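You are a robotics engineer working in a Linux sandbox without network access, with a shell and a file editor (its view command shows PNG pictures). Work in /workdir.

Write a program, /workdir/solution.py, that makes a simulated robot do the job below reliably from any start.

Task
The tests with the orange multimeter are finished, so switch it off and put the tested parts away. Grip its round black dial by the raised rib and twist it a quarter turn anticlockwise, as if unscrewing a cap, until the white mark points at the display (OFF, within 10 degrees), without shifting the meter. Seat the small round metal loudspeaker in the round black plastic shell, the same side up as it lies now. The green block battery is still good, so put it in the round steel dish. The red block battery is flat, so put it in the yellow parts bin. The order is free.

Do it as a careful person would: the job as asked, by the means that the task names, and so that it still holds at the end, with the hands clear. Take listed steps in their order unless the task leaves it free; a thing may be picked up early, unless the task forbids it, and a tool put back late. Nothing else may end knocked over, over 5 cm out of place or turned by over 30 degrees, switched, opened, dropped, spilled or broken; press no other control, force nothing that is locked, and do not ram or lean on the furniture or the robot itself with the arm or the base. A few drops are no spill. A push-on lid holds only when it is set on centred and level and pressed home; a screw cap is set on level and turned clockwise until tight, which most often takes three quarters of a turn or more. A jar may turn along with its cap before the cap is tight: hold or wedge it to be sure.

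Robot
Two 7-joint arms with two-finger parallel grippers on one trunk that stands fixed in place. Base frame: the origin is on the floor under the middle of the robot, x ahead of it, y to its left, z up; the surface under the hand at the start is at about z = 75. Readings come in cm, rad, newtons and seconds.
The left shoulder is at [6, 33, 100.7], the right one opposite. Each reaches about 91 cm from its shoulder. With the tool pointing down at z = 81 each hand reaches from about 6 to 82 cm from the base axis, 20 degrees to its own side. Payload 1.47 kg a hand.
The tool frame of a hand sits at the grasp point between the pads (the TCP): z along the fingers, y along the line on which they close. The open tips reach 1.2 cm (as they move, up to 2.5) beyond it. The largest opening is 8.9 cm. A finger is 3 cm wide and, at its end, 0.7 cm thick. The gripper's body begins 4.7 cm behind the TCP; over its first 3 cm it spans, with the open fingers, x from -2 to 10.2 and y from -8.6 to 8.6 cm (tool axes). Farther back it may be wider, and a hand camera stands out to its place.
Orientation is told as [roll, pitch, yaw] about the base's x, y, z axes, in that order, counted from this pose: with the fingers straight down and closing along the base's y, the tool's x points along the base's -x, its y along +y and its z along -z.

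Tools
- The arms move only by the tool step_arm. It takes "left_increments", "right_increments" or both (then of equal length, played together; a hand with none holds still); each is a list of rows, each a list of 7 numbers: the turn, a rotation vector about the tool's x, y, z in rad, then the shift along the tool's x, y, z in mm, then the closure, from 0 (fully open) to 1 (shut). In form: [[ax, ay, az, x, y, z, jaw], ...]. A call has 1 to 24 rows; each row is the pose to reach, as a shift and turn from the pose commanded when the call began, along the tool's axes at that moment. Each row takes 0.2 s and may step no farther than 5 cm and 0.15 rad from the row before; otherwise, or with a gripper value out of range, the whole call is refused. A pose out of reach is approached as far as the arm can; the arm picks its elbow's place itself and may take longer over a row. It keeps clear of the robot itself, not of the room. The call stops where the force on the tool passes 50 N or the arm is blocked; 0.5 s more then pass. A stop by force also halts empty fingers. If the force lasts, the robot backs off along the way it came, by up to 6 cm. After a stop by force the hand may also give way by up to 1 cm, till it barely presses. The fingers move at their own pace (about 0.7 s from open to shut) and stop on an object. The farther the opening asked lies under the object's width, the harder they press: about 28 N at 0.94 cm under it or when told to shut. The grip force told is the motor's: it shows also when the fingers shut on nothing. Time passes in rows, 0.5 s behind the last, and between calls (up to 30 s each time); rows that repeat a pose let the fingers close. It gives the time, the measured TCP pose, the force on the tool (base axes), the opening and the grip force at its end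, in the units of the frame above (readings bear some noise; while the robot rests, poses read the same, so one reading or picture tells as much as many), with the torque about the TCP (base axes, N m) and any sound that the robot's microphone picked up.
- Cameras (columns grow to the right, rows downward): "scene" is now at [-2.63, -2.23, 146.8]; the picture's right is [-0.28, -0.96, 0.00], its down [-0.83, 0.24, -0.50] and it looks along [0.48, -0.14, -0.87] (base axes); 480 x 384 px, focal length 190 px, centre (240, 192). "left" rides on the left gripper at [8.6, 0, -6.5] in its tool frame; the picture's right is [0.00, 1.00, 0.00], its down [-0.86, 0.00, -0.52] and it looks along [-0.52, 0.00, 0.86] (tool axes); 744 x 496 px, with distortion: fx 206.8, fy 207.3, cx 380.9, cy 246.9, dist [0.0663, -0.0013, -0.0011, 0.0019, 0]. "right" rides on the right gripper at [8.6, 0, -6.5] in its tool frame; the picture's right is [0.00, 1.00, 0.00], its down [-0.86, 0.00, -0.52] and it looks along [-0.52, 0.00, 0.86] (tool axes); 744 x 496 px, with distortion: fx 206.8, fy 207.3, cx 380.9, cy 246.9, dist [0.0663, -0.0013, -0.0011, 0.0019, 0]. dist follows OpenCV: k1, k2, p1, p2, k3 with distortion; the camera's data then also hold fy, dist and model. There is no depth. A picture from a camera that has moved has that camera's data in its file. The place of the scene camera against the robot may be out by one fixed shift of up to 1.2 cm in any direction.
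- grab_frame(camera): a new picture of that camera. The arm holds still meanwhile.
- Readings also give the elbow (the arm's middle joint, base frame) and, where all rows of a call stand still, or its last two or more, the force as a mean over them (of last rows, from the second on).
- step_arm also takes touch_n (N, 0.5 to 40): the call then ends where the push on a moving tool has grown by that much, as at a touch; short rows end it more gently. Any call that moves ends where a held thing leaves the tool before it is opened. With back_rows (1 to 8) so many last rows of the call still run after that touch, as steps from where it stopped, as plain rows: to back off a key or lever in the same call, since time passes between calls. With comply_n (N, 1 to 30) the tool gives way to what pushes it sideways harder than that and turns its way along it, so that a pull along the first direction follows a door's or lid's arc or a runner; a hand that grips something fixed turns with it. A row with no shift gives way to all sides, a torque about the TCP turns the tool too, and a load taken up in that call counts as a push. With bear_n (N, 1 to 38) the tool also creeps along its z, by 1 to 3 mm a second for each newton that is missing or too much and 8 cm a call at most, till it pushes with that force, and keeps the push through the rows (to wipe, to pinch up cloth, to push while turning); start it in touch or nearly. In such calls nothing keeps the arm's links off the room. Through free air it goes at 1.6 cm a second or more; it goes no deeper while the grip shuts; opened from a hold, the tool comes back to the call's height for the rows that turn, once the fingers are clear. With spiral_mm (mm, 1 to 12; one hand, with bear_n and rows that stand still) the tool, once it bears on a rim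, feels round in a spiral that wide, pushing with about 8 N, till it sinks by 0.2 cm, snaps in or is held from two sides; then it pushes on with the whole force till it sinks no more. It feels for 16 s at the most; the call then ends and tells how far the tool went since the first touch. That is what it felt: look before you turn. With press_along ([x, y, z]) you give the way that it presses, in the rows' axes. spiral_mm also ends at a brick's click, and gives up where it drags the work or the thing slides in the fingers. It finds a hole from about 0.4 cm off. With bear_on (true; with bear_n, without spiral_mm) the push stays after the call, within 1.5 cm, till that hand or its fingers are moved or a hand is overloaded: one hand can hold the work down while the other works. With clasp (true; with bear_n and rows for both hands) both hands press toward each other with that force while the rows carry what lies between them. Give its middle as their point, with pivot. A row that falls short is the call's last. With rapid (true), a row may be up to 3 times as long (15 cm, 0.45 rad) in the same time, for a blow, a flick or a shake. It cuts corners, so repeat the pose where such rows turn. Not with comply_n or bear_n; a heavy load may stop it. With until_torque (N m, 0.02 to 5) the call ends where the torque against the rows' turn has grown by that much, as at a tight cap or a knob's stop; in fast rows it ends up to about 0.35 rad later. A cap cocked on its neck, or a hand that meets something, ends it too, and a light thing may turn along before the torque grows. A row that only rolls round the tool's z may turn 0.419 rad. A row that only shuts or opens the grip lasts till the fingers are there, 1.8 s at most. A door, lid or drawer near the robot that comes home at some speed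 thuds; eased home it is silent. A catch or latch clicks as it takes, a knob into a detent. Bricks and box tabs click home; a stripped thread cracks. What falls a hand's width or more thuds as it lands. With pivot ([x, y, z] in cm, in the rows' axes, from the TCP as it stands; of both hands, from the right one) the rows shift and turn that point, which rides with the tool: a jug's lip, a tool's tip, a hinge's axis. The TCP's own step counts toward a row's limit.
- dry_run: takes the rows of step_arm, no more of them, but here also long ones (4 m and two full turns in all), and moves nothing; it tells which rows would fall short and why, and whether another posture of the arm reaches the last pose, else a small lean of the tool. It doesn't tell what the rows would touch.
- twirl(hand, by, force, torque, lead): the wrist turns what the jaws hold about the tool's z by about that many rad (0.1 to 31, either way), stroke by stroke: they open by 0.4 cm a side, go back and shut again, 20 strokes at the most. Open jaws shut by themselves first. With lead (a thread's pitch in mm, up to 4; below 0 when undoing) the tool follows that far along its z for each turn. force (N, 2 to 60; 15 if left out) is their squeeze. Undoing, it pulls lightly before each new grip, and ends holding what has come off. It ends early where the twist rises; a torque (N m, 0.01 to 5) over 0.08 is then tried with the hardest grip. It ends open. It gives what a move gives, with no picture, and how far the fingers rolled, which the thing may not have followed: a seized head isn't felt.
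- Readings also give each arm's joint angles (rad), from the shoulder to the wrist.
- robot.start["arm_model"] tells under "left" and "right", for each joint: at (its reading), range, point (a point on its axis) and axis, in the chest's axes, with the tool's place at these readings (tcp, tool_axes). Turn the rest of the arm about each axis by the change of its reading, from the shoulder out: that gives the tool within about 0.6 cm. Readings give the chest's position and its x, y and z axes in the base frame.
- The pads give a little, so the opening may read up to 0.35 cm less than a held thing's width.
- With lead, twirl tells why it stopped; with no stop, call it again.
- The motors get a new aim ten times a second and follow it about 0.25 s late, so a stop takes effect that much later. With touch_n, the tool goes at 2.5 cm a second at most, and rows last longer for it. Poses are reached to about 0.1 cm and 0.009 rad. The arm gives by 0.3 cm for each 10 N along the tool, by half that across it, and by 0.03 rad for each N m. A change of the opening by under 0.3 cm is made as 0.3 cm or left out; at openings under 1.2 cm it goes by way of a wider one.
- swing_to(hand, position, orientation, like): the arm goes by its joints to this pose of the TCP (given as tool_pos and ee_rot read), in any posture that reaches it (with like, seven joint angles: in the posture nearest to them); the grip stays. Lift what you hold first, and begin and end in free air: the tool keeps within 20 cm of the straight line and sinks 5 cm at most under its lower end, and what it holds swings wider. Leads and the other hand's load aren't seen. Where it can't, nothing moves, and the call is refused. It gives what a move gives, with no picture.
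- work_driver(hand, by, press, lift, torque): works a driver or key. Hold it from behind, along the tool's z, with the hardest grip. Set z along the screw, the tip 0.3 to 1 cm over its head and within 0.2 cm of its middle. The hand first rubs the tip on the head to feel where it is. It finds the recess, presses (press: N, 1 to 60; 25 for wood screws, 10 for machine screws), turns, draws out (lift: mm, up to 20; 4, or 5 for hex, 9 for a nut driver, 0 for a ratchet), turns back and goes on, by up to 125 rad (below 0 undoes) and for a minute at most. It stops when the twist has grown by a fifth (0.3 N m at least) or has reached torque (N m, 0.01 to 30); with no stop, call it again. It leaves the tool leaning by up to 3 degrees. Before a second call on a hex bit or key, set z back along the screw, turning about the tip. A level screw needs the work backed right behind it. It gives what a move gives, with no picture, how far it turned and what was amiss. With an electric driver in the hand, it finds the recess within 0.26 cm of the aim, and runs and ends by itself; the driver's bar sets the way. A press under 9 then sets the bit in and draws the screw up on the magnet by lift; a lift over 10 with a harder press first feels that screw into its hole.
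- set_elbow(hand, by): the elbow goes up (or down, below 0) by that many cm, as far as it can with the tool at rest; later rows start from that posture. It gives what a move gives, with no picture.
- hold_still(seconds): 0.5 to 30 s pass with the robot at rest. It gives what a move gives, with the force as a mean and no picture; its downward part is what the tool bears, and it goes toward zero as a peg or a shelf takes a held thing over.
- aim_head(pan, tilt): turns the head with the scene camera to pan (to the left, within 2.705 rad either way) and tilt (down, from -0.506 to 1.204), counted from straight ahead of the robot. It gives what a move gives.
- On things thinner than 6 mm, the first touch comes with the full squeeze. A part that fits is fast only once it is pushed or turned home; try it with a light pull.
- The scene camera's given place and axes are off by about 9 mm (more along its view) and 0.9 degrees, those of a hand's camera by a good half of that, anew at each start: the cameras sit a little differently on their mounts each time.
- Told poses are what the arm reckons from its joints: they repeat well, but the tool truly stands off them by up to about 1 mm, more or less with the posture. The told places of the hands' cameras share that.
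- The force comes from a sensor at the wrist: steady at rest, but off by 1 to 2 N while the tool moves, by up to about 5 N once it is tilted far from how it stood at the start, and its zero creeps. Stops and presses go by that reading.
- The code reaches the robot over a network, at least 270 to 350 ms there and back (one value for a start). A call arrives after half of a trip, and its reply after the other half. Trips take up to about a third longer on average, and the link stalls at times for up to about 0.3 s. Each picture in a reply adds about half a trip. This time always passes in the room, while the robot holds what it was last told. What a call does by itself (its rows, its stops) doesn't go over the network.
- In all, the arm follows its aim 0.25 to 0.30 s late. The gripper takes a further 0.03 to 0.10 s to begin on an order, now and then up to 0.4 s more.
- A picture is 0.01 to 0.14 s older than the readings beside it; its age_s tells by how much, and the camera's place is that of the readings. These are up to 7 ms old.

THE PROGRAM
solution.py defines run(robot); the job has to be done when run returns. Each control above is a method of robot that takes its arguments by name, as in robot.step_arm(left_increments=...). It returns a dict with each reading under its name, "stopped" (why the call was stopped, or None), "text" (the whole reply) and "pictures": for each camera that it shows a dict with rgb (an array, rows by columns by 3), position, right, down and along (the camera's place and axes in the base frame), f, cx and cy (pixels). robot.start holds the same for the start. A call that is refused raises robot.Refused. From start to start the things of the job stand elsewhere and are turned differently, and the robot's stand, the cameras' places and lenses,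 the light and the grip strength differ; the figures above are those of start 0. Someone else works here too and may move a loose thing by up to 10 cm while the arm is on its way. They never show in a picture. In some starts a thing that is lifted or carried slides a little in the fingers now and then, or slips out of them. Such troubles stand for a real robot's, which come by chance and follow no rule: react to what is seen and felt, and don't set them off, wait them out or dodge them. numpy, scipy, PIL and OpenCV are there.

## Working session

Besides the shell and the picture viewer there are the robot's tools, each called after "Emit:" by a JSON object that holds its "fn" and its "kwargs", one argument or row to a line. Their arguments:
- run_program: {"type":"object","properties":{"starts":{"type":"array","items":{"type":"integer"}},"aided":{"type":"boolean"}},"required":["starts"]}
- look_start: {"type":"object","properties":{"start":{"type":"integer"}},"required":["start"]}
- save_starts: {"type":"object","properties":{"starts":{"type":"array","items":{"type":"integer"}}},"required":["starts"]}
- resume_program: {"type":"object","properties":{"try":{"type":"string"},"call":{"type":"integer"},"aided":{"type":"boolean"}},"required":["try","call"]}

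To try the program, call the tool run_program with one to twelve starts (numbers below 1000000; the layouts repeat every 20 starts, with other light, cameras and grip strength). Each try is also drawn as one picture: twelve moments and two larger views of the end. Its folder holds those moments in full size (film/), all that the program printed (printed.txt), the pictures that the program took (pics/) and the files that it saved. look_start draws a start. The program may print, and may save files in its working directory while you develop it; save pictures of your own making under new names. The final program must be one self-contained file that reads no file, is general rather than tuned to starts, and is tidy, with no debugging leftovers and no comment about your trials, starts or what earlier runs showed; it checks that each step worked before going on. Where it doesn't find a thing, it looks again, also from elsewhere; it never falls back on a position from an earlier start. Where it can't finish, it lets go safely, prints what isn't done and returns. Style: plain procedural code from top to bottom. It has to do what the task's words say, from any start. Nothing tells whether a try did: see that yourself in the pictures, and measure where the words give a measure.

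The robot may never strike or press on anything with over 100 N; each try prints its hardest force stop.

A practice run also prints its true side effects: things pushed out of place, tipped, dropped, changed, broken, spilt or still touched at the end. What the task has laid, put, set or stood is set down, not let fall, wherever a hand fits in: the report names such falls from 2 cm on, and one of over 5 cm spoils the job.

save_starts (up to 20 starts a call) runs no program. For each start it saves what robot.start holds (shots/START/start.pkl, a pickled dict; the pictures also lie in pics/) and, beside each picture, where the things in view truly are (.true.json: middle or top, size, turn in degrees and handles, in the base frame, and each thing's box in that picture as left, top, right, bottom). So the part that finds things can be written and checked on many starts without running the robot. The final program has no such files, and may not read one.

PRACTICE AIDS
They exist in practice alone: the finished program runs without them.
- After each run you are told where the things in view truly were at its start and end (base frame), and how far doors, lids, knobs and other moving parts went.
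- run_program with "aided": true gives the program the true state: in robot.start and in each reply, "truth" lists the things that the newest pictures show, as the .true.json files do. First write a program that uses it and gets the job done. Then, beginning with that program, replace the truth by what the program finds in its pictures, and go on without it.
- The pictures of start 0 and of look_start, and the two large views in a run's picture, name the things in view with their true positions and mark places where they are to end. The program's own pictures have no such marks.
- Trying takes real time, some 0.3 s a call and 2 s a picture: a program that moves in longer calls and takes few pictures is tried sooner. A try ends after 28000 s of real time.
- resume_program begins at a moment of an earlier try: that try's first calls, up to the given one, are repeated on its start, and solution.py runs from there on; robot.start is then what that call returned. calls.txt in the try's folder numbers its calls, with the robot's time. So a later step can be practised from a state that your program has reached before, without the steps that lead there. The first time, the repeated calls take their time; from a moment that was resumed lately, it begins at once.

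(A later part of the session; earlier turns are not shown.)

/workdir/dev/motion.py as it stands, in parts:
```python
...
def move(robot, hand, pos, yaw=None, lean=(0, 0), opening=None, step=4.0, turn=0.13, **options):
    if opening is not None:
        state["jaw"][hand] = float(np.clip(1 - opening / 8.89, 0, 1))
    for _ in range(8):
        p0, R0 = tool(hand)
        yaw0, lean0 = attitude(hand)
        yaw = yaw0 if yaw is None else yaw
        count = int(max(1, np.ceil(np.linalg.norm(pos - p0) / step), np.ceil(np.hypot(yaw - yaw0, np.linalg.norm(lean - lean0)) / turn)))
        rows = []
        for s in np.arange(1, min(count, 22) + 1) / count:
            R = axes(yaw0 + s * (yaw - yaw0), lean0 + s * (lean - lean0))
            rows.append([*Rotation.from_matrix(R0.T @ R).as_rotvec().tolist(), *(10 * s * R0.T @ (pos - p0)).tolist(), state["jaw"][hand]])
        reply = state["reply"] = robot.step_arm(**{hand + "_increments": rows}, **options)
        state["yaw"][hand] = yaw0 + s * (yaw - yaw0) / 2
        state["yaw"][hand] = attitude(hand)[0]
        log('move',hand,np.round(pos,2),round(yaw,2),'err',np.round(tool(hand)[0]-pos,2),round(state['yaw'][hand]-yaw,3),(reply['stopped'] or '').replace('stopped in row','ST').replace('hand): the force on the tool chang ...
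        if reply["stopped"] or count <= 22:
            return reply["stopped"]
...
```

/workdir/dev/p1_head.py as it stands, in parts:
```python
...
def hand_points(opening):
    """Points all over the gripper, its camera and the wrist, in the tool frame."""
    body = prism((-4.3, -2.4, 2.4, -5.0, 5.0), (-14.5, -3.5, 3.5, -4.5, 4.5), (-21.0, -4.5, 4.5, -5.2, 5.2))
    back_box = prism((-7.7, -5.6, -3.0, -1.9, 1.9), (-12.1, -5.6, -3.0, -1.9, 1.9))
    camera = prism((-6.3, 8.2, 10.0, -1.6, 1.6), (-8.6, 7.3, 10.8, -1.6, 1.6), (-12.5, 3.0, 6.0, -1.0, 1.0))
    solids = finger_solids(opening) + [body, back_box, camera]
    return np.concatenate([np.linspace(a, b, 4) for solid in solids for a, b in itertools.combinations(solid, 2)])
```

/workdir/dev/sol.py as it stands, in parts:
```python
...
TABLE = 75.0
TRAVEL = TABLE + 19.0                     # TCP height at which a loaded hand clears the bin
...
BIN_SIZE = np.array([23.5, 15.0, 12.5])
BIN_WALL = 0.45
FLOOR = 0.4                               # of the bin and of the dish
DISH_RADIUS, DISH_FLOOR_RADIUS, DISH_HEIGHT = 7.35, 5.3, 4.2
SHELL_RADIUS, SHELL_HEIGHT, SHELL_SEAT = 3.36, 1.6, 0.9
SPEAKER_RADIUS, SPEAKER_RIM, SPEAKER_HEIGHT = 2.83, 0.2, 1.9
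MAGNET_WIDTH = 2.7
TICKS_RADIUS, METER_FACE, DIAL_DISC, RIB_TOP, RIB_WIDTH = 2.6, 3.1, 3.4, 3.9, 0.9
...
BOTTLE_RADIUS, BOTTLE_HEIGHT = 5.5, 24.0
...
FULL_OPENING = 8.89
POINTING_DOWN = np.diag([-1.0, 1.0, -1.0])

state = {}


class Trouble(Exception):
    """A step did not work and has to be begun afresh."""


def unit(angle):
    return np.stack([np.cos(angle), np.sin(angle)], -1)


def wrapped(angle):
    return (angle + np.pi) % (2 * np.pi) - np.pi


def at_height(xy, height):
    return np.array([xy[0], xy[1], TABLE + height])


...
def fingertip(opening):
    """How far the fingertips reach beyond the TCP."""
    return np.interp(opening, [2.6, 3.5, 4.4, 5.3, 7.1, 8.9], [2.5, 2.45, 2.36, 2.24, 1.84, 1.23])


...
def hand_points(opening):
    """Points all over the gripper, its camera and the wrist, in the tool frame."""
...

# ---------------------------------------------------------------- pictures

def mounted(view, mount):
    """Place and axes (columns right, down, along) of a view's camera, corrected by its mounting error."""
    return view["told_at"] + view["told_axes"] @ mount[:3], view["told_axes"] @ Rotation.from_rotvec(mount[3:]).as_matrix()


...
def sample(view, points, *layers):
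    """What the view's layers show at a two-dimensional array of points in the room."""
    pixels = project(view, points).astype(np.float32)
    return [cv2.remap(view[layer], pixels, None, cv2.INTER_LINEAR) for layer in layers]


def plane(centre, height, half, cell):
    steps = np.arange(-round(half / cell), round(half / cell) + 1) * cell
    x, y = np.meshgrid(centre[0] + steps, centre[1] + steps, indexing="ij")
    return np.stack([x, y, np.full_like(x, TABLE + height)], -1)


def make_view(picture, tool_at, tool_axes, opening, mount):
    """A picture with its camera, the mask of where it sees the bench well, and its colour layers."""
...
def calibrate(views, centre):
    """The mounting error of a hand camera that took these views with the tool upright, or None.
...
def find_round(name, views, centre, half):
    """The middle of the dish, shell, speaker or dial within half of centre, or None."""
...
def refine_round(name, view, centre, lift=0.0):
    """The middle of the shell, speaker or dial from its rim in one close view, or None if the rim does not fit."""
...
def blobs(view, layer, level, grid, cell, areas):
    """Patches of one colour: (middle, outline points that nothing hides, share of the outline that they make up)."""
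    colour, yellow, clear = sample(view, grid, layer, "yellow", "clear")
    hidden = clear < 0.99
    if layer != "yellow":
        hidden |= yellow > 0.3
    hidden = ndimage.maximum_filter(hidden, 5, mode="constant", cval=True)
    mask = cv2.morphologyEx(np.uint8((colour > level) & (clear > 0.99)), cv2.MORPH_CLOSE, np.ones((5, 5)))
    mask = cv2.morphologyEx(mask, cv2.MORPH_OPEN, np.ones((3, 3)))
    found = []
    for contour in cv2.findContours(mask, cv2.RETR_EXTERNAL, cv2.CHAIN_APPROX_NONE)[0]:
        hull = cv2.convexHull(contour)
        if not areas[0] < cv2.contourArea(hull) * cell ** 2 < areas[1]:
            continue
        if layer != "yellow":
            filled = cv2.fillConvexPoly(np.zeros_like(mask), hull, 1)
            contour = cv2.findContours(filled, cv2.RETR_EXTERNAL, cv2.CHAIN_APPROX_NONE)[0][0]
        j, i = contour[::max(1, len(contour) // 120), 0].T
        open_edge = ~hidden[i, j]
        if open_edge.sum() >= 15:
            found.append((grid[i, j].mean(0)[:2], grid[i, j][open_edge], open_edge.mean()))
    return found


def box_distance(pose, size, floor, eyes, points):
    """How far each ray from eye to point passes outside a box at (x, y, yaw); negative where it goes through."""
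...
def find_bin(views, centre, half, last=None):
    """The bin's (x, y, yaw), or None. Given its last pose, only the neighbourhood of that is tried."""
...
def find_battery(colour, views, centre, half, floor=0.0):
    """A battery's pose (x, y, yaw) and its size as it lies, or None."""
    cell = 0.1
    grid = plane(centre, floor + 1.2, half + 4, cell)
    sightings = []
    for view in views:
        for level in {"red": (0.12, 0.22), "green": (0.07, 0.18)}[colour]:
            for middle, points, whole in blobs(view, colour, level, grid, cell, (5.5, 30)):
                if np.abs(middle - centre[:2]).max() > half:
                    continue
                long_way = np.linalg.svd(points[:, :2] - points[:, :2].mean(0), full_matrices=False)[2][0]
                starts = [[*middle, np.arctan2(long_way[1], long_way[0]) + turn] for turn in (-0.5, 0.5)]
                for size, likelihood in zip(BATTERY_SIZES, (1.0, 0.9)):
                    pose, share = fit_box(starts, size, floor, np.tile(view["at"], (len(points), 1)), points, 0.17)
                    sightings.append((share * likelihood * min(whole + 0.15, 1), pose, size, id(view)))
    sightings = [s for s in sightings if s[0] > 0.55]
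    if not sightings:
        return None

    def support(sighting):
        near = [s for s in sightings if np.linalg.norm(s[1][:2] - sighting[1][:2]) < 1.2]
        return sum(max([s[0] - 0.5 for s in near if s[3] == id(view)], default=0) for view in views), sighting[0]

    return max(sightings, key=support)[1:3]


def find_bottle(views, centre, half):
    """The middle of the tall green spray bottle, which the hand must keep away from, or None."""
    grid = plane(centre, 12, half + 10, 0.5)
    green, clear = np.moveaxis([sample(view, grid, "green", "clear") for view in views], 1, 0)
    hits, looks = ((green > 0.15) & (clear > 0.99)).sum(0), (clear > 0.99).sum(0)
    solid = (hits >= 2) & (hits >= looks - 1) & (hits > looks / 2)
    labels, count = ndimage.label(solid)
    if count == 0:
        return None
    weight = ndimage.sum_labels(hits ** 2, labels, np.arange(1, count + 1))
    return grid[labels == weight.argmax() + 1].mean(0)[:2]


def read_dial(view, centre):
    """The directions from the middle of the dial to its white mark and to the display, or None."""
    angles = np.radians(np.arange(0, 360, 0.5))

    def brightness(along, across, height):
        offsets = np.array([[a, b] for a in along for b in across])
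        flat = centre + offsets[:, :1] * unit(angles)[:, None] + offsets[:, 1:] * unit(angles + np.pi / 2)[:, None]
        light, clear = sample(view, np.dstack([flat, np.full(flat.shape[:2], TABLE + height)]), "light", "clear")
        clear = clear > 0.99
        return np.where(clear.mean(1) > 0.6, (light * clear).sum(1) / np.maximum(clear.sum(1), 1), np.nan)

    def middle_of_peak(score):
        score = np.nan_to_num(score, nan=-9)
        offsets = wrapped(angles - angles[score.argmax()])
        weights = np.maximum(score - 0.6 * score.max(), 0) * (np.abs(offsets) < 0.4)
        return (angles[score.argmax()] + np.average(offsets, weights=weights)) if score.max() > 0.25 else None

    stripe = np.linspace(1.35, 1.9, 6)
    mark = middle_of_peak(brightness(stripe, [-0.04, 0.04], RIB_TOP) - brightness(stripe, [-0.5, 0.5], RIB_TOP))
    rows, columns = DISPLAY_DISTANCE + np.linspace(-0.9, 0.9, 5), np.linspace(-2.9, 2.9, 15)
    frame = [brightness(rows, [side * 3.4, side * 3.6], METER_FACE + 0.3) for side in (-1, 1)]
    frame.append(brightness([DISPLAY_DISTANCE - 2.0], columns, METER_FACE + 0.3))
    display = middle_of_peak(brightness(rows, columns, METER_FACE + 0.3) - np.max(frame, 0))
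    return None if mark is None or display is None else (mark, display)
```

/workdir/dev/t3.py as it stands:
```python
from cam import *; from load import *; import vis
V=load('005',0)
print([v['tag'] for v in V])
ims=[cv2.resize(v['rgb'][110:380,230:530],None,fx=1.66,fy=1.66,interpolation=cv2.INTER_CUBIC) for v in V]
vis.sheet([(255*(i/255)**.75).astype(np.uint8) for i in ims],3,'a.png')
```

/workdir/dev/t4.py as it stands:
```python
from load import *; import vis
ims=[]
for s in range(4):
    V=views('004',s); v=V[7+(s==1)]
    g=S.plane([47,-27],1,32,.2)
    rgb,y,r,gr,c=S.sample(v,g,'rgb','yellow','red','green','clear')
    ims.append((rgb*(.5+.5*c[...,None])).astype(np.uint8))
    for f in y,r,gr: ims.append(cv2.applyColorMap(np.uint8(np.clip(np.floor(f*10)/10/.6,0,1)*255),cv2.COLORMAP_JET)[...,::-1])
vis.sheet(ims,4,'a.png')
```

```bash
cd /workdir/dev && mkdir -p old && mv base.py cam.py t1.py t2.py t3.py t4.py motion.py old/ && python3 - <<'E'
s=open('p1_head.py').read()
s=s.replace('''POINTING_DOWN = np.diag([-1.0, 1.0, -1.0])

state = {}
''','''POINTING_DOWN = np.diag([-1.0, 1.0, -1.0])
CAMERA_OFFSET = 8.6                       # along the tool's x
WRIST_PLAY = 2.7                          # either way from the middle of the last joint's range

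# Where each part belongs, and the poses (x, y, z, yaw) from which each hand looks over its half of the bench.
HOMES = {"speaker": "shell", "green": "dish", "red": "bin"}
WORDS = {"speaker": "the loudspeaker", "shell": "the black shell", "green": "the green battery", "dish": "the steel dish",
         "red": "the red battery", "bin": "the yellow bin", "dial": "the dial"}
SURVEY = {"left": [(44, 25, 98, 0.6), (36, 22, 94, 2.0), (36, 25, 98, 3.4), (36, 25, 94, 4.8)],
          "right": [(37, -34, 101, 0.3), (48, -36, 101, 1.6), (56, -30, 101, 3.0), (56, -12, 96, 4.0),
                    (44, -4, 95, 4.9), (42, -4, 95, 2.4), (38, -14, 96, 0.7)]}
WORK_AREA = {"left": np.array([38.0, 22.0]), "right": np.array([47.0, -20.0])}

state = {}      # the latest readings, and for each hand its pose, ordered opening and camera mounting error
places = {}     # where things were last seen: (x, y, yaw), for a battery also its width as it lies
''')
open('p1_head.py','w').write(s)
s=open('p3_find.py').read()
s=s.replace('''    """A battery's pose (x, y, yaw) and its size as it lies, or None."""''','''    """A battery's (x, y, yaw, width as it lies), or None."""''')
s=s.replace('''    return max(sightings, key=support)[1:3]
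''','''    _, pose, size, _ = max(sightings, key=support)
    return np.append(pose, size[1])
''')
s=s.replace('''    hidden = clear < 0.99
    if layer != "yellow":
        hidden |= yellow > 0.3
''','''    hidden = clear < 0.99
    if layer != "yellow" and "bin" in places:
        behind = box_distance(places["bin"], BIN_SIZE, 0, view["at"][None], grid.reshape(-1, 3)).reshape(hidden.shape) < 0.5
        hidden |= behind & (yellow > 0.3) & (edge_distance("bin", grid) > 0)
''')
a=s.index('def find_bottle'); b=s.index('def read_dial')
s=s[:a]+'''def find_bottle(views, centre, half):
    """The middle of the tall green spray bottle, which the hand must keep away from, or None."""
    score = 0
    for height in 6, 9, 12, 15:
        grid = plane(centre, height, half + 10, 0.5)
        green, clear = np.moveaxis([sample(view, grid, "green", "clear") for view in views], 1, 0)
        hits, misses = ((green > 0.15) & (clear > 0.99)).sum(0), ((green < 0.15) & (clear > 0.99)).sum(0)
        score = score + np.maximum(hits - misses - 1, 0)
    score = ndimage.gaussian_filter(score.astype(float), 3)
    return grid.reshape(-1, 3)[score.argmax(), :2] if score.max() > 2 else None


'''+s[b:]
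open('p3_find.py','w').write(s)
E
cat > p4_move.py <<'E'
# ---------------------------------------------------------------- keeping clear of things

def footprint(name):
    """Half the straight sides, the corner radius and the height of a thing."""
    if name in ("red", "green"):
        return [2.4, places[name][3] / 2], 0, 2.6
    return {"bin": (BIN_SIZE[:2] / 2, 0, BIN_SIZE[2]), "dish": (0, DISH_RADIUS, DISH_HEIGHT),
            "shell": (0, SHELL_RADIUS, SHELL_HEIGHT), "speaker": (0, SPEAKER_RADIUS, SPEAKER_HEIGHT + SHELL_SEAT),
            "dial": (0, TICKS_RADIUS, RIB_TOP), "bottle": (0, BOTTLE_RADIUS, BOTTLE_HEIGHT)}[name]


def edge_distance(name, points):
    """How far points lie outside a thing as seen from above; negative within it."""
    half, radius, _ = footprint(name)
    offsets = points[..., :2] - places[name][:2]
    beyond = np.abs(offsets @ unit(places[name][2] + np.array([0, np.pi / 2])).T) - half
    return np.linalg.norm(np.maximum(beyond, 0), axis=-1) + np.minimum(beyond.max(-1), 0) - radius


def container_at(spot):
    """The bin, dish or shell that a spot lies in, or None."""
    return next((name for name in HOMES.values() if name in places and edge_distance(name, spot) < 0), None)


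def floor_at(spot):
    return {"bin": FLOOR, "dish": FLOOR, "shell": SHELL_SEAT, None: 0.0}[container_at(spot)]


def axes_of(poses):
    """Tool axes, as columns, of poses (x, y, z, roll, pitch, yaw)."""
    return Rotation.from_euler("xyz", poses[..., 3:]).as_matrix() @ POINTING_DOWN


def clearance(poses, shape, ignore=(), within=None):
    """For each pose, the least distance from a shape that rides with the tool to the things on the bench."""
    points = poses[:, None, :3] + shape @ axes_of(poses).transpose(0, 2, 1)
    heights = points[..., 2] - TABLE
    least = np.full(len(poses), 99.0)
    for name in set(places) - set(ignore):
        sideways = edge_distance(name, points)
        if name == within == "bin":
            sideways = -sideways - BIN_WALL
        elif name == within == "dish":
            sideways = -sideways - np.interp(heights, [FLOOR, DISH_HEIGHT], [DISH_RADIUS - DISH_FLOOR_RADIUS, 0.2])
        elif name == within:
            continue
        least = np.minimum(least, np.maximum(sideways, heights - footprint(name)[2]).min(1))
    return least


# ---------------------------------------------------------------- moving

def upright(position, yaw):
    return np.array([*position, 0, 0, yaw], float)


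def raised(pose, by):
    return pose + [0, 0, by, 0, 0, 0]


def note(reply):
    """Keeps a reply's readings. Each hand's yaw is counted on through whole turns."""
    state["reply"] = reply
    for hand in "left", "right":
        pose, last_yaw = np.array([*reply[hand + "_tool_pos"], *reply[hand + "_ee_rot"]]), state[hand]["pose"][5]
        pose[5] = last_yaw + wrapped(pose[5] - last_yaw)
        state[hand]["pose"] = pose


def middle_yaw(hand):
    """The yaw at which the last joint would stand in the middle of its range."""
    return state[hand]["pose"][5] - state[hand]["wrist_sense"] * state["reply"][hand + "_joint angles"][6]


def yaw_choices(hand, yaw, period):
    """All of yaw + n * period that the wrist can take."""
    yaws = yaw + period * np.arange(-round(5 * np.pi / period), round(5 * np.pi / period))
    return yaws[np.abs(yaws - middle_yaw(hand)) < WRIST_PLAY]


def rows_through(hand, poses):
    """The step_arm argument that takes a hand through these poses."""
    here = state[hand]["pose"]
    turns = Rotation.from_matrix(axes_of(here).T @ axes_of(poses)).as_rotvec()
    shifts = 10 * (poses[:, :3] - here[:3]) @ axes_of(here)
    closure = np.full(len(poses), 1 - state[hand]["opening"] / FULL_OPENING)
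    return {hand + "_increments": np.column_stack([turns, shifts, closure]).tolist()}


def follow(robot, hand, poses, **options):
    """Plays one call of rows. Tells whether it ended at a touch that was asked for; any other stop is trouble."""
    note(robot.step_arm(**rows_through(hand, poses), **options))
    stopped = state["reply"]["stopped"]
    if stopped and not ("touch_n" in options and "as much as was asked" in stopped):
        raise Trouble(stopped)
    return bool(stopped)


def move(robot, hand, goal, step=4.0, **options):
    """Moves straight to a pose in rows of at most step cm. Tells whether it ended early at a touch."""
    for _ in range(12):
        start = state[hand]["pose"]
        count = int(np.ceil(max(np.linalg.norm((goal - start)[:3]) / step, np.linalg.norm((goal - start)[3:]) / 0.13, 1)))
        if follow(robot, hand, np.linspace(start, goal, count + 1)[1:23], **options):
            return True
        if count <= 22:
            break
    return False


def settle(robot, hand, goal):
    """Takes out what is left of the way to a pose."""
    for _ in range(3):
        error = state[hand]["pose"] - goal
        if np.abs(error[:3]).max() < 0.04 and np.abs(error[3:]).max() < 0.006:
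            return
        move(robot, hand, goal, 1.0)
    if np.abs(state[hand]["pose"] - goal)[:3].max() > 0.3:
        raise Trouble("the arm does not reach its pose")


def set_jaws(robot, hand, opening):
    """Orders an opening, waits for the fingers and gives the opening that they came to."""
    state[hand]["opening"] = opening
    follow(robot, hand, state[hand]["pose"][None])
    return state["reply"][hand + "_opening"]


def holding(hand):
    return state[hand]["opening"] == 0 and state["reply"][hand + "_opening"] > 0.5


def rise(robot, hand, height):
    pose = state[hand]["pose"]
    if pose[2] < height - 0.2:
        move(robot, hand, raised(pose, height - pose[2]), 1.5)


def reachable(robot, hand, goal):
    reply = robot.dry_run(**rows_through(hand, np.linspace(state[hand]["pose"], goal, 21)[1:]))
    return "every row is in reach" in reply["text"]


def best_pose(robot, hand, poses, costs):
    """The index of the cheapest pose that the arm reaches."""
    yaws = poses[:, 5]
    costs = costs + 0.05 * np.abs(yaws - state[hand]["pose"][5]) + 0.03 * (yaws - middle_yaw(hand)) ** 2
    for _ in range(12):
        best = costs.argmin()
        if not np.isfinite(costs[best]):
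            break
        if reachable(robot, hand, poses[best]):
            return best
        costs[best] = np.inf
        costs[np.abs(yaws - yaws[best]) < 0.3] += 0.3
    raise Trouble("there is no room for the hand")


def travel(robot, hand, goal):
    """Goes up, across at the least height that is clear, and carefully down to a pose.

    A hand with a load stays low, so that the load cannot fall far.
    """
    start, load = state[hand]["pose"], state[hand]["load"]
    shape = hand_points(state["reply"][hand + "_opening"])
    if load:
        shape = np.concatenate([shape, np.append(2.8 * unit(np.arange(12) * np.pi / 6), np.full((12, 1), 3.6), 1)])
    for height in np.arange(TABLE + 7.0 if load else TRAVEL, TABLE + 32, 1.0):
        first, last = raised(start, max(height - start[2], 0)), raised(goal, max(height - goal[2], 0))
        room = clearance(np.linspace(first, last, 30), shape, [load])
        if room.min() > np.clip(min(room[0], room[-1]) - 0.1, 0.5, 1.5):
            break
    rise(robot, hand, first[2])
    move(robot, hand, last, 2.5 if load else 4.0)
    if last[2] > goal[2] + 0.01:
        settle(robot, hand, last)
        if move(robot, hand, goal, 0.5, touch_n=4):
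            raise Trouble("the hand met something on its way down")


E
cat > p5_look.py <<'E'
# ---------------------------------------------------------------- looking

def look(robot, hand):
    picture, pose = robot.grab_frame(camera=hand)["pictures"][hand], state[hand]["pose"]
    return make_view(picture, pose[:3], axes_of(pose), state["reply"][hand + "_opening"], state[hand]["mount"])


def sight(name, views, centre, half):
    """Looks for a thing within half of centre in these views, and notes its place if it is there."""
    if name == "bin":
        place = find_bin(views, centre, half)
    elif name == "bottle":
        place = find_bottle(views, centre, half)
    elif name in ("red", "green"):
        place = find_battery(name, views, centre, half, floor_at(centre))
    else:
        place = find_round(name, views, centre, half)
        if place is not None and name != "dish" and len(views) == 1:
            exact = refine_round(name, views[0], place, floor_at(place) if name == "speaker" else 0)
            place = place if exact is None else exact
    if place is not None:
        places[name] = np.append(place, 0) if len(place) == 2 else place
    return place is not None


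def survey(robot, hand):
    """Looks over the hand's half of the bench, each time from other poses, and notes where things are."""
    variant = state[hand]["surveys"] % 3
    state[hand]["surveys"] += 1
    views = []
    for x, y, z, yaw in SURVEY[hand]:
        travel(robot, hand, upright((x, y, z + 3 * variant), yaw + 0.5 * variant * np.sign(middle_yaw(hand) - yaw)))
        views.append(look(robot, hand))
    if not state[hand]["mount"].any():
        mount = calibrate(views, WORK_AREA[hand])
        if mount is None:
            raise Trouble("the hand's camera could not be calibrated")
        state[hand]["mount"] = mount
    for name in ["dial"] if hand == "left" else ["bin", "bottle", "dish", "shell", "speaker", "green", "red"]:
        if name != state[hand]["load"] and not sight(name, views, WORK_AREA[hand], 35) and name in WORDS:
            print("Not seen in this look over the bench:", WORDS[name])


def look_down(robot, hand, name, yaw):
    """Takes a picture from above the last place of a thing, with the hand turned as near to yaw as may be."""
    height, ahead = {"bin": (26, 3.0), "dial": (18, 3.5), "dish": (14, 3.0)}.get(name, (19, 1.5))
    if state[hand]["load"] and name == "shell":
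        height = 9
    height = max(height, 0 if state[hand]["load"] else TRAVEL - TABLE)
    poses = np.array([upright(at_height(places[name][:2] + (CAMERA_OFFSET - ahead) * unit(turn), height + extra), turn)
                      for turn in yaw_choices(hand, yaw, np.pi / 6) for extra in (0, 4, 8, 12)])
    room = clearance(poses, hand_points(state["reply"][hand + "_opening"]), [state[hand]["load"]])
    costs = np.where(room > 1.5, np.abs(wrapped(poses[:, 5] - yaw)) + 0.3 * poses[:, 2], np.inf)
    travel(robot, hand, poses[best_pose(robot, hand, poses, costs)])
    return look(robot, hand)


def locate(robot, hand, name, yaw=None):
    """Finds a thing afresh from straight above, and gives that view.

    If it is not where it was, the hand looks from other sides and then over the whole bench.
    """
    if yaw is None and name == "bin" and name in places:
        yaws = yaw_choices(hand, places[name][2] + np.pi / 2, np.pi)
        yaw = yaws[np.abs(yaws - state[hand]["pose"][5]).argmin()]
    yaw = state[hand]["pose"][5] if yaw is None else yaw
    misses = 0
    for _ in range(8):
        if name in places and misses % 3 < 2:
            expected = places[name][:2]
            view = look_down(robot, hand, name, yaw + np.pi * (misses % 3))
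            if not sight(name, [view], expected, 13):
                misses += 1
            elif np.linalg.norm(places[name][:2] - expected) < 1.5:
                return view
        elif misses < 5:
            survey(robot, hand)
            misses = 3 * (misses // 3 + 1)
    raise Trouble(WORDS[name] + " was not found")


def trim_camera(robot, hand, name):
    """Removes the camera's last sideways error, which shows when a thing is seen from opposite sides."""
    locate(robot, hand, name, middle_yaw(hand) - np.pi / 2)
    first, yaw = places[name][:2], state[hand]["pose"][5]
    view = locate(robot, hand, name, yaw + np.pi)
    error = (places[name][:2] - first) / 2
    if np.linalg.norm(error) < 0.4 and abs(wrapped(state[hand]["pose"][5] - yaw - np.pi)) < 0.1:
        state[hand]["mount"][:3] -= np.append(error, 0) @ view["told_axes"]
        places[name][:2] -= error


def free_spot(robot, hand):
    """A patch of bare bench near the hand, well away from the bin."""
    pose = state[hand]["pose"]
    travel(robot, hand, upright((*pose[:2], max(pose[2], TRAVEL)), pose[5]))
    cell = 0.3
    grid = plane(pose, 0, 24, cell)
    light, yellow, red, green, clear = sample(look(robot, hand), grid, "light", "yellow", "red", "green", "clear")
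    light = cv2.medianBlur(light, 3)
    ragged = ndimage.maximum_filter(light, 3) - ndimage.minimum_filter(light, 3) > 0.3
    busy = (clear < 0.99) | (light < -0.8) | ragged | (np.maximum(np.maximum(yellow, red), green) > 0.25)
    room = ndimage.distance_transform_edt(np.pad(~busy, 1))[1:-1, 1:-1] * cell
    for name in set(places) - {state[hand]["load"]}:
        room = np.minimum(room, edge_distance(name, grid) - (5 if name in ("bin", "bottle") else 0))
    score = np.minimum(room, 5) - 0.04 * np.linalg.norm(grid[..., :2] - pose[:2], axis=-1)
    best = np.unravel_index(score.argmax(), score.shape)
    if room[best] < 2.5:
        raise Trouble("there is no bare patch of bench in sight")
    return grid[best][:2]


E
cat > p6_job.py <<'E'
# ---------------------------------------------------------------- the dial

def inspect_dial(robot):
    """The directions in which the dial's mark and the display lie from the middle of the dial."""
    for turn in 0, 1.5, -1.5:
        view = locate(robot, "left", "dial", middle_yaw("left") + turn)
        directions = read_dial(view, places["dial"][:2])
        if directions is not None:
            return directions
    raise Trouble("the dial could not be read")


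def twist_dial(robot, mark, by):
    """Grips the rib and turns it, pressing down so that the meter stays put on the bench."""
    hand, opening = "left", RIB_WIDTH + 1.3
    yaws = yaw_choices(hand, mark, np.pi)
    yaw = yaws[np.abs(yaws + by / 2 - middle_yaw(hand)).argmin()]
    grip = upright(at_height(places["dial"], DIAL_DISC + fingertip(opening)), yaw)
    set_jaws(robot, hand, opening)
    travel(robot, hand, raised(grip, 5.0))
    settle(robot, hand, raised(grip, 5.0))
    expected = places["dial"][:2]
    if sight("dial", [look(robot, hand)], expected, 12) and np.linalg.norm(places["dial"][:2] - expected) > 0.5:
        raise Trouble("the meter has been moved")
    travel_down = move(robot, hand, raised(grip, 1.2), 0.5, touch_n=4)
    if not travel_down:
        settle(robot, hand, raised(grip, 1.2))
        move(robot, hand, raised(grip, -0.5), 0.15, touch_n=2)
    if abs(state[hand]["pose"][2] - grip[2]) > 0.35:
        raise Trouble("the fingers did not come down beside the rib")
    grip[2] = state[hand]["pose"][2] + 0.1
    move(robot, hand, grip)
    if abs(set_jaws(robot, hand, 0) - RIB_WIDTH) > 0.4:
        raise Trouble("the fingers did not close on the rib")
    shares = np.concatenate([np.zeros(5), np.linspace(0, 1, 18)[1:], np.ones(2)])
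    follow(robot, hand, state[hand]["pose"] + np.outer(shares, [0, 0, 0, 0, 0, by]), bear_n=15)
    set_jaws(robot, hand, opening)
    rise(robot, hand, TRAVEL)


def switch_off(robot):
    """Tells whether the dial stands at OFF; if it does not, turns it there."""
    mark, display = inspect_dial(robot)
    if abs(wrapped(display - mark)) < np.radians(5):
        return True
    twist_dial(robot, mark, wrapped(display - mark))
    return False


# ---------------------------------------------------------------- the parts

def finger_pose(spot, angles, opening, tip_height, floor):
    """The pose with these angles whose fingertips stand around a spot, tip_height above its floor or just clear of it."""
    axes = axes_of(np.array([0, 0, 0, *angles]))
    dip = 1.55 * abs(axes[2, 0]) + (opening / 2 + 0.7) * abs(axes[2, 1])
    between_pads = at_height(spot, floor + max(tip_height, dip + 0.3) - 0.5 * axes[2, 2])
    return np.append(between_pads - (fingertip(opening) - 0.5) * axes[:, 2], angles)


def plan_grip(robot, name):
    """The pose and the width of the best grip on a part. The hand leans away from whatever stands close by."""
    hand, place = "right", places[name]
    floor, pitches = floor_at(place), np.radians([0, 8, -8, 15, -15, 22, -22, 30, -30])
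    if name == "speaker":
        ways = [(MAGNET_WIDTH, yaw_choices(hand, 0, np.pi / 12), [0], [0], 0)]
    else:
        ways = [(place[3], yaw_choices(hand, place[2], np.pi), np.radians([0, 6, -6, 12, -12]), [0, 0.8, -0.8], 0),
                (4.8, yaw_choices(hand, place[2] + np.pi / 2, np.pi), [0], [0, 0.5, -0.5], 1.5 if name == "red" else 0.5)]
    poses, widths, costs = [], [], []
    for width, yaws, rolls, shifts, cost in ways:
        options = np.array(list(itertools.product(rolls, pitches, yaws, shifts)))
        batch = np.array([finger_pose(place[:2] + shift * unit(angles[2]), angles, width + SPARE_OPENING,
                                      0.8 if name == "speaker" else 0.5, floor) for *angles, shift in options])
        room = clearance(batch, hand_points(width + SPARE_OPENING), [name], container_at(place))
        cost += np.abs(options) @ [5, 2.5, 0, 0.6] - 2.5 * np.minimum(room, 1.2)
        for tried in state["tried"]:
            cost += 1.5 * (np.linalg.norm(batch[:, :2] - tried[:2], axis=1) < 2) * (np.abs(np.sin(batch[:, 5] - tried[5])) < 0.5)
        poses.extend(batch)
        widths.extend([width] * len(batch))
        costs.extend(np.where(room > 0.1, cost, np.inf))
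    best = best_pose(robot, hand, np.array(poses), np.array(costs))
    return poses[best], widths[best]


def pick_up(robot, name):
    """Grips a part, after a last look from just above it, and notes how it sits in the hand."""
    hand = "right"
    grip, width = plan_grip(robot, name)
    set_jaws(robot, hand, width + SPARE_OPENING)
    travel(robot, hand, raised(grip, 6.0))
    planned_for = places[name]
    if not sight(name, [look(robot, hand)], planned_for[:2], 12):
        print("The last look did not show", WORDS[name])
    change = places[name] - planned_for
    if np.linalg.norm(change[:2]) > 0.7 or abs(np.sin(change[2])) > 0.25:
        raise Trouble(WORDS[name] + " has been moved")
    places[name] = planned_for
    state["tried"].append(grip)
    touched = move(robot, hand, raised(grip, 2.0), 0.5, touch_n=4)
    if not touched:
        settle(robot, hand, raised(grip, 2.0))
        touched = move(robot, hand, grip, 0.2, touch_n=2.5)
    if state[hand]["pose"][2] - grip[2] > 0.85:
        raise Trouble("the fingers met something before they were around " + WORDS[name])
    if touched:
        grip = raised(grip, state[hand]["pose"][2] + 0.12 - grip[2])
    settle(robot, hand, grip)
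    closed_to = set_jaws(robot, hand, 0)
    if min(abs(closed_to - side) for side in ([width] if name == "speaker" else [1.7, 2.6, 4.8])) > 0.4:
        set_jaws(robot, hand, width + SPARE_OPENING)
        raise Trouble("the fingers did not close properly on " + WORDS[name])
    pose = state[hand]["pose"]
    state[hand]["load"], state["grip"] = name, pose
    state["foot"] = (at_height(planned_for, floor_at(planned_for)) - pose[:3]) @ axes_of(pose)
    state["tried"].clear()


def plan_release(robot, spot):
    """The pose at which the part in the hand rests on a spot. Only the loudspeaker keeps the lean of its grip."""
    hand, name, within = "right", state["right"]["load"], container_at(spot)
    if within == "bin":
        yaws, shift = yaw_choices(hand, places["bin"][2], np.pi), 2.6
    else:
        yaws, shift = yaw_choices(hand, state[hand]["pose"][5], np.pi / 12), 0
    poses = np.array([[0, 0, 0, 0, state["grip"][4] if name == "speaker" else 0, yaw] for yaw in yaws])
    foot = state["foot"] if name == "speaker" else [0, 0, state["foot"][2]]
    poses[:, :3] = at_height(spot, floor_at(spot)) - axes_of(poses) @ foot
    poses[:, :2] += shift * unit(yaws)
    room = clearance(poses, hand_points(state["reply"][hand + "_opening"] + RELEASE_OPENING), [name], within)
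    return poses[best_pose(robot, hand, poses, np.where(room > 0.1, -np.minimum(room, 2.0), np.inf))]


def set_down(robot, spot):
    """Lowers the part in the hand onto a spot until it is felt to rest there, and lets go."""
    hand, name = "right", state["right"]["load"]
    rest = plan_release(robot, spot)
    travel(robot, hand, raised(rest, 2.5))
    settle(robot, hand, raised(rest, 2.5))
    if name == "speaker":
        look(robot, hand)
    if not holding(hand):
        raise Trouble(WORDS[name] + " has slipped out of the hand")
    if not move(robot, hand, raised(rest, -1.0), 0.15, touch_n=2.5):
        raise Trouble("nothing was felt under " + WORDS[name])
    set_jaws(robot, hand, state["reply"][hand + "_opening"] + RELEASE_OPENING)
    state[hand]["load"] = None
    places[name][:2] = (state[hand]["pose"][:3] + axes_of(state[hand]["pose"]) @ state["foot"])[:2]
    rise(robot, hand, TRAVEL)


def at_home(robot, name):
    """Looks at a part from above and tells whether it lies where it belongs."""
    home = HOMES[name]
    view = locate(robot, "right", name)
    if home == "bin":
        if edge_distance(home, places[name]) < 8:
            locate(robot, "right", home)
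        return edge_distance(home, places[name]) < -1
    if not sight(home, [view], places[name][:2], 8):
        return False
    if name == "speaker":
        sight(name, [view], places[name][:2], 1)
    return np.linalg.norm(places[name][:2] - places[home][:2]) < (0.2 if name == "speaker" else DISH_FLOOR_RADIUS)


def put_away(robot, name):
    """Tells whether a part is where it belongs; if it is not, takes it there."""
    hand, home = "right", HOMES[name]
    if not state[hand]["load"]:
        for needed in home, "bin":
            if needed not in places:
                locate(robot, hand, needed)
        if at_home(robot, name):
            return True
        pick_up(robot, name)
    if name == "red" and state["reply"][hand + "_opening"] > 3.5:
        # Held end to end, the battery makes the hand too wide for the bin.
        set_down(robot, free_spot(robot, hand))
    else:
        locate(robot, hand, home, None if home == "bin" else plan_release(robot, places[home][:2])[5])
        set_down(robot, places[home][:2])
    return False


# ---------------------------------------------------------------- the job

def recover(robot, hand):
    """Backs the hand straight up out of trouble. It keeps a part that it still holds."""
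    load = state[hand]["load"]
    if load and not holding(hand):
        places[load][:2] = state[hand]["pose"][:2]
        state[hand]["load"] = None
    elif not load and state[hand]["opening"] == 0:
        set_jaws(robot, hand, state["reply"][hand + "_opening"] + RELEASE_OPENING)
    rise(robot, hand, state[hand]["pose"][2] + 3 if state[hand]["load"] else TRAVEL)


def safely(step, *arguments):
    """The result of a step, or None if it ran into trouble."""
    try:
        return step(*arguments) or False
    except (Trouble, arguments[0].Refused) as trouble:
        print("Trouble:", trouble)
        return None


def work_at(robot, hand, step, *arguments):
    """Repeats a step until it finds its work done, and tells whether it did. The hand ends empty and clear."""
    for _ in range(10):
        result = safely(step, robot, *arguments)
        if result:
            return True
        if result is None:
            safely(recover, robot, hand)
    for _ in range(3):
        if state[hand]["load"] and safely(lambda robot: set_down(robot, free_spot(robot, hand)), robot) is None:
            safely(recover, robot, hand)
    return False


def prepare_right(robot):
    """Calibrates the right hand's camera and finds the bin, which every move has to keep clear of."""
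    if not state["right"]["mount"].any():
        survey(robot, "right")
    trim_camera(robot, "right", "shell")
    locate(robot, "right", "bin")
    return True


def run(robot):
    places.clear()
    state["tried"] = []
    for hand in "left", "right":
        state[hand] = {"pose": np.zeros(6), "opening": FULL_OPENING, "mount": np.zeros(6), "load": None, "surveys": 0,
                       "wrist_sense": np.sign(robot.start["arm_model"][hand]["axis"][6][2])}
    note(robot.start)

    switched_off = work_at(robot, "left", switch_off)
    safely(travel, robot, "left", upright((36, 34, TABLE + 26), middle_yaw("left")))

    work_at(robot, "right", prepare_right)
    done = {}
    for _ in range(2):      # the second round checks that nothing has been disturbed since
        for name in HOMES:
            done[name] = work_at(robot, "right", put_away, name)
    safely(rise, robot, "right", TABLE + 26)

    if not switched_off:
        print("Not done: the multimeter is not switched off.")
    for name, home in HOMES.items():
        if not done[name]:
            print(f"Not done: {WORDS[name]} is not in {WORDS[home]}.")
    if switched_off and all(done.values()):
        print("The multimeter is off and the parts are put away.")
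E
sed -i 's/^CAMERA_OFFSET = .*/&\nSPARE_OPENING, RELEASE_OPENING = 1.4, 0.7   # over a part'"'"'s width, to reach around it and to let it go/' p1_head.py
cat > devlog.py <<'E'


# ================================================================ development logging
import pickle as _pickle, time as _time
_LF = open("log.txt", "w"); _VIEWS = []; _TRUTH = {}
_SHORT = {"spare loudspeaker": "speaker", "round speaker shell": "shell", "green nine volt battery": "green", "red nine volt battery": "red",
          "screw dish": "dish", "parts bin": "bin", "multimeter dial": "dial"}
def _log(*a): print(*a, file=_LF, flush=True)
def _r(a, n=2): return np.round(np.array(a, float), n).tolist()
def print(*a, file=None, flush=False, _p=print):
    if file is None: _p("PRINT", *a, file=_LF, flush=True); _p(*[str(x)[:90] for x in a])
    else: _p(*a, file=file, flush=flush)
class _Robot:
    def __init__(self, robot): self.robot, self.start, self.Refused, self.n = robot, robot.start, robot.Refused, 0
    def __getattr__(self, method):
        def call(**k):
            self.n += 1
            r = getattr(self.robot, method)(**k)
            changes = []
            for t in r.get("truth") or []:
                n = _SHORT.get(t["name"])
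                if n:
                    v = [*(t.get("centre") or t.get("top")), t.get("yaw", t.get("now")), t.get("tilt", 0)]
                    if _TRUTH.get(n) != v: changes.append(f"{n}={v}")
                    _TRUTH[n] = v
            if method == "step_arm":
                h = "left" if "left_increments" in k else "right"
                heard = [l for l in r["text"].split("\n") if "heard" in l]
                _log(self.n, "t", r["t"], h[0], len(k[h + "_increments"]), {a: b for a, b in k.items() if "incr" not in a} or "", r[h + "_tool_pos"], r[h + "_ee_rot"],
                     "op", r[h + "_opening"], "F", r[h + "_force"], "STOP " + r["stopped"][-60:] if r["stopped"] else "", *heard, *changes)
            elif method == "dry_run":
                if "every row is in reach" not in r["text"]: _log(self.n, "dry", r["text"][:200].replace("\n", " "))
            else:
                _log(self.n, method, k, *changes)
                h = k.get("camera")
                if h in ("left", "right"):
                    _VIEWS.append(dict(n=self.n, cam=h, pic={a: b for a, b in r["pictures"][h].items() if a != "rgb"}, pose=state[h]["pose"].copy(), opening=state["reply"][h + "_opening"],
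                                       mount=state[h]["mount"].copy(), truth=dict(_TRUTH), places={a: b.copy() for a, b in places.items()}, load=state[h]["load"], tag=list(_STACK), sights=[],
                                       foot=state.get("foot"), grip=state.get("grip")))
            return r
        return call
_STACK = []
def _wrap(name):
    f = globals()[name]
    def g(*a, **k):
        _STACK.append(name + ":" + ",".join(x for x in a if isinstance(x, str) and x not in ("left", "right")))
        try: r = f(*a, **k)
        finally: _STACK.pop()
        if name == "sight":
            p, t = places.get(a[0]), _TRUTH.get(a[0])
            e = "" if not r or t is None else ("err", _r(p[:2] - t[:2]), round(float(np.degrees((p[2] - np.radians(t[3] + 90 * (a[0] == "bin")) + np.pi / 2) % np.pi - np.pi / 2)), 1) if a[0] in ("red", "green", "bin") else "")
            _log("   SIGHT", a[0], len(a[1]), _r(p) if r else None, *e)
            _VIEWS[-1]["sights"].append((a[0], len(a[1]), np.array(a[2]), a[3], p.copy() if r else None))
        elif name == "read_dial": _log("   DIAL", r and _r(np.degrees(wrapped(np.array(r))), 1))
        elif name in ("calibrate", "plan_release", "free_spot", "measure_speaker"): _log("  ", name.upper(), None if r is None else _r(r, 3))
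        elif name == "plan_grip": _log("   GRIP", a[1], _r(r[0]), r[1])
        elif name == "trim_camera": _log("   TRIM", _r(state["right"]["mount"], 3))
        elif name in ("at_home", "switch_off"): _log("  ", name.upper(), *a[1:], r)
        return r
    globals()[name] = g
for _n in "sight read_dial calibrate plan_release plan_grip free_spot trim_camera at_home switch_off survey locate pick_up set_down twist_dial measure_speaker".split():
    if _n in globals(): _wrap(_n)
_run = run
def run(robot):
    try: _run(_Robot(robot))
    finally: _pickle.dump(_VIEWS, open("views.pkl", "wb")); _log("END", _TRUTH)
E
cat > build.sh <<'E'
#!/bin/bash
cd /workdir/dev
cat p[0-9]_*.py > sol.py
if [ "$1" = final ]; then cp sol.py ../solution.py; else cat sol.py devlog.py > ../solution.py; fi
python3 -m py_compile ../solution.py && wc -l sol.py
E
chmod +x build.sh; ./build.sh; python3 -m pyflakes sol.py 2>&1 | head
```

```text
984 sol.py
python3.13: No module named pyflakes
```

```bash
cd /workdir/dev && cat > load.py <<'E'
import pickle, json, numpy as np, cv2, os, sys, glob
T=json.load(open('/workdir/dev/truth.json'))
def build():
    src=''.join(open(p).read() for p in sorted(glob.glob('/workdir/dev/p[0-9]_*.py')))
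    open('/workdir/dev/sol.py','w').write(src)
    import importlib, sol; importlib.reload(sol); return sol
S=build()
def entries(d):
    L=pickle.load(open(d+'/views.pkl','rb'))
    files=[f for f in sorted(glob.glob(d+'/pics/*_left.png')+glob.glob(d+'/pics/*_right.png'),key=lambda f:int(os.path.basename(f).split('_')[0])) if not os.path.basename(f).startswith('000')]
    for e,f in zip(L,files): e['file']=f
    for e in L:
        if not e['mount'].any():
            later=[x['mount'] for x in L if x['cam']==e['cam'] and x['mount'].any()]
            e['mount1']=later[0] if later else e['mount']
    return L
def view(e,mount=None):
    pic=dict(e['pic']); pic['rgb']=cv2.imread(e['file'])[...,::-1]
    S.places.clear(); S.places.update({a:b.copy() for a,b in e['places'].items()})
    return S.make_view(pic,e['pose'][:3],S.axes_of(e['pose']),e['opening'],e.get('mount1',e['mount']) if mount is None else mount)
def rundirs(*runs): return [d for r in runs for d in sorted(glob.glob(f'/workdir/runs/{r}_start*'),key=lambda d:int(d.split('start')[-1]))]
E
cat > tplan.py <<'E'
from load import *
import time
S.reachable=lambda *a:True
for s in range(20):
    t=T[str(s)]; S.places.clear()
    for n in 'speaker','shell','dish': S.places[n]=np.array([*t[n][:2],0])
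    for n in 'red','green': S.places[n]=np.array([*t[n][:2],np.radians(t[n][2]),2.6])
    S.places['bin']=np.array([*t['bin'][:2],np.radians(t['bin'][2]+90)])
    S.places['bottle']=np.array([77+t['dial'][0]-34.5,-42+t['dial'][1]-30,0])
    S.state.update(tried=[],right=dict(pose=np.array([45,-20,94,0,0,2.6]),wrist_sense=-1,load=None),reply={'right_joint angles':[0]*7})
    out=[]
    for n in S.HOMES:
        try:
            g,w=S.plan_grip(None,n)
            room=S.clearance(g[None],S.hand_points(w+1.4),[n])[0]
            out.append(f'{n} w{w} rpy{np.degrees(g[3:]).round().astype(int)} room{room:.1f}')
        except S.Trouble as e: out.append(n+' FAIL')
        S.places[n][:2]=S.places[S.HOMES[n]][:2]
    print(s,' | '.join(out))
E
time python3 tplan.py
```

```text
0 speaker w2.7 rpy[  0   0 150] room6.7 | green w2.6 rpy[ 12  22 237] room1.2 | red w2.6 rpy[ 12 -30 210] room1.2
1 speaker w2.7 rpy[  0   0 150] room2.4 | green w4.8 rpy[  0   0 193] room1.3 | red w2.6 rpy[  0   0 262] room4.4
2 speaker w2.7 rpy[  0   0 150] room2.7 | green w2.6 rpy[  6 -30 216] room0.7 | red w2.6 rpy[ 0  0 87] room1.6
3 speaker w2.7 rpy[  0   0 150] room4.5 | green w2.6 rpy[  0   0 169] room10.5 | red w4.8 rpy[  0 -22 276] room0.7
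4 speaker w2.7 rpy[  0   0 150] room1.9 | green w4.8 rpy[  0  -8 269] room0.3 | red w2.6 rpy[  6   8 169] room1.1
5 speaker w2.7 rpy[  0   0 150] room3.8 | green w2.6 rpy[  0   0 216] room8.3 | red w2.6 rpy[  0   0 157] room1.4
6 speaker w2.7 rpy[  0   0 150] room3.0 | green w2.6 rpy[  0 -22 224] room1.5 | red w2.6 rpy[  0   0 145] room1.7
7 speaker w2.7 rpy[  0   0 150] room5.8 | green w4.8 rpy[  0   0 271] room2.1 | red w2.6 rpy[  0   0 203] room1.7
8 speaker w2.7 rpy[  0 -15 270] room1.4 | green FAIL | red w2.6 rpy[  0   0 211] room1.5
9 speaker w2.7 rpy[  0   0 150] room2.5 | green w2.6 rpy[  0   0 193] room2.1 | red w2.6 rpy[  0   0 227] room1.5
10 speaker w2.7 rpy[  0   0 150] room4.5 | green w2.6 rpy[  0  30 133] room1.1 | red w2.6 rpy[  0   8 128] room1.7
11 speaker w2.7 rpy[  0   0 225] room1.2 | green w2.6 rpy[ 0 -8 21] room1.7 | red w2.6 rpy[ 0  0 70] room1.3
12 speaker w2.7 rpy[  0   0 270] room1.2 | green w2.6 rpy[  0  30 126] room1.4 | red w2.6 rpy[  0 -30 225] room1.5
13 speaker w2.7 rpy[  0   0 150] room1.3 | green w2.6 rpy[  0   8 128] room1.9 | red w2.6 rpy[ 0  0 93] room2.8
14 speaker w2.7 rpy[  0   0 105] room1.8 | green w2.6 rpy[  0  -8 249] room2.1 | red w2.6 rpy[  0   0 118] room8.3
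15 speaker w2.7 rpy[  0   0 150] room5.0 | green w2.6 rpy[  0   0 204] room3.0 | red w2.6 rpy[  0  30 147] room1.6
16 speaker w2.7 rpy[  0   0 150] room3.4 | green w2.6 rpy[  0   0 183] room1.2 | red w2.6 rpy[  0   0 183] room4.0
17 speaker w2.7 rpy[  0   0 120] room1.3 | green w2.6 rpy[  0 -22  25] room1.7 | red w2.6 rpy[  0   0 161] room1.9
18 speaker w2.7 rpy[  0 -15 150] room1.7 | green w4.8 rpy[  0   0 264] room1.6 | red w2.6 rpy[  0   0 116] room2.7
19 speaker w2.7 rpy[  0   0 150] room1.3 | green w2.6 rpy[  0   0 101] room1.9 | red w2.6 rpy[  0   0 303] room2.9
real	0m12.838s
user	0m12.043s
sys	0m0.892s
```

```bash
cd /workdir/dev && python3 - <<'E'
s=open('p1_head.py').read()
s=s.replace('''    return np.concatenate([np.linspace(a, b, 4) for solid in solids for a, b in itertools.combinations(solid, 2)])
''','''    points = np.concatenate(solids + [np.linspace(a, b, 2 + int(np.linalg.norm(a - b) / 0.7))
                                      for solid in solids for a, b in itertools.combinations(solid, 2)])
    return points[np.unique(np.round(points), axis=0, return_index=True)[1]]
''')
open('p1_head.py','w').write(s)
E
./build.sh; python3 -c "
from load import *
print(S.hand_points(4).shape)"
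```

```text
986 sol.py
(1037, 3)
```

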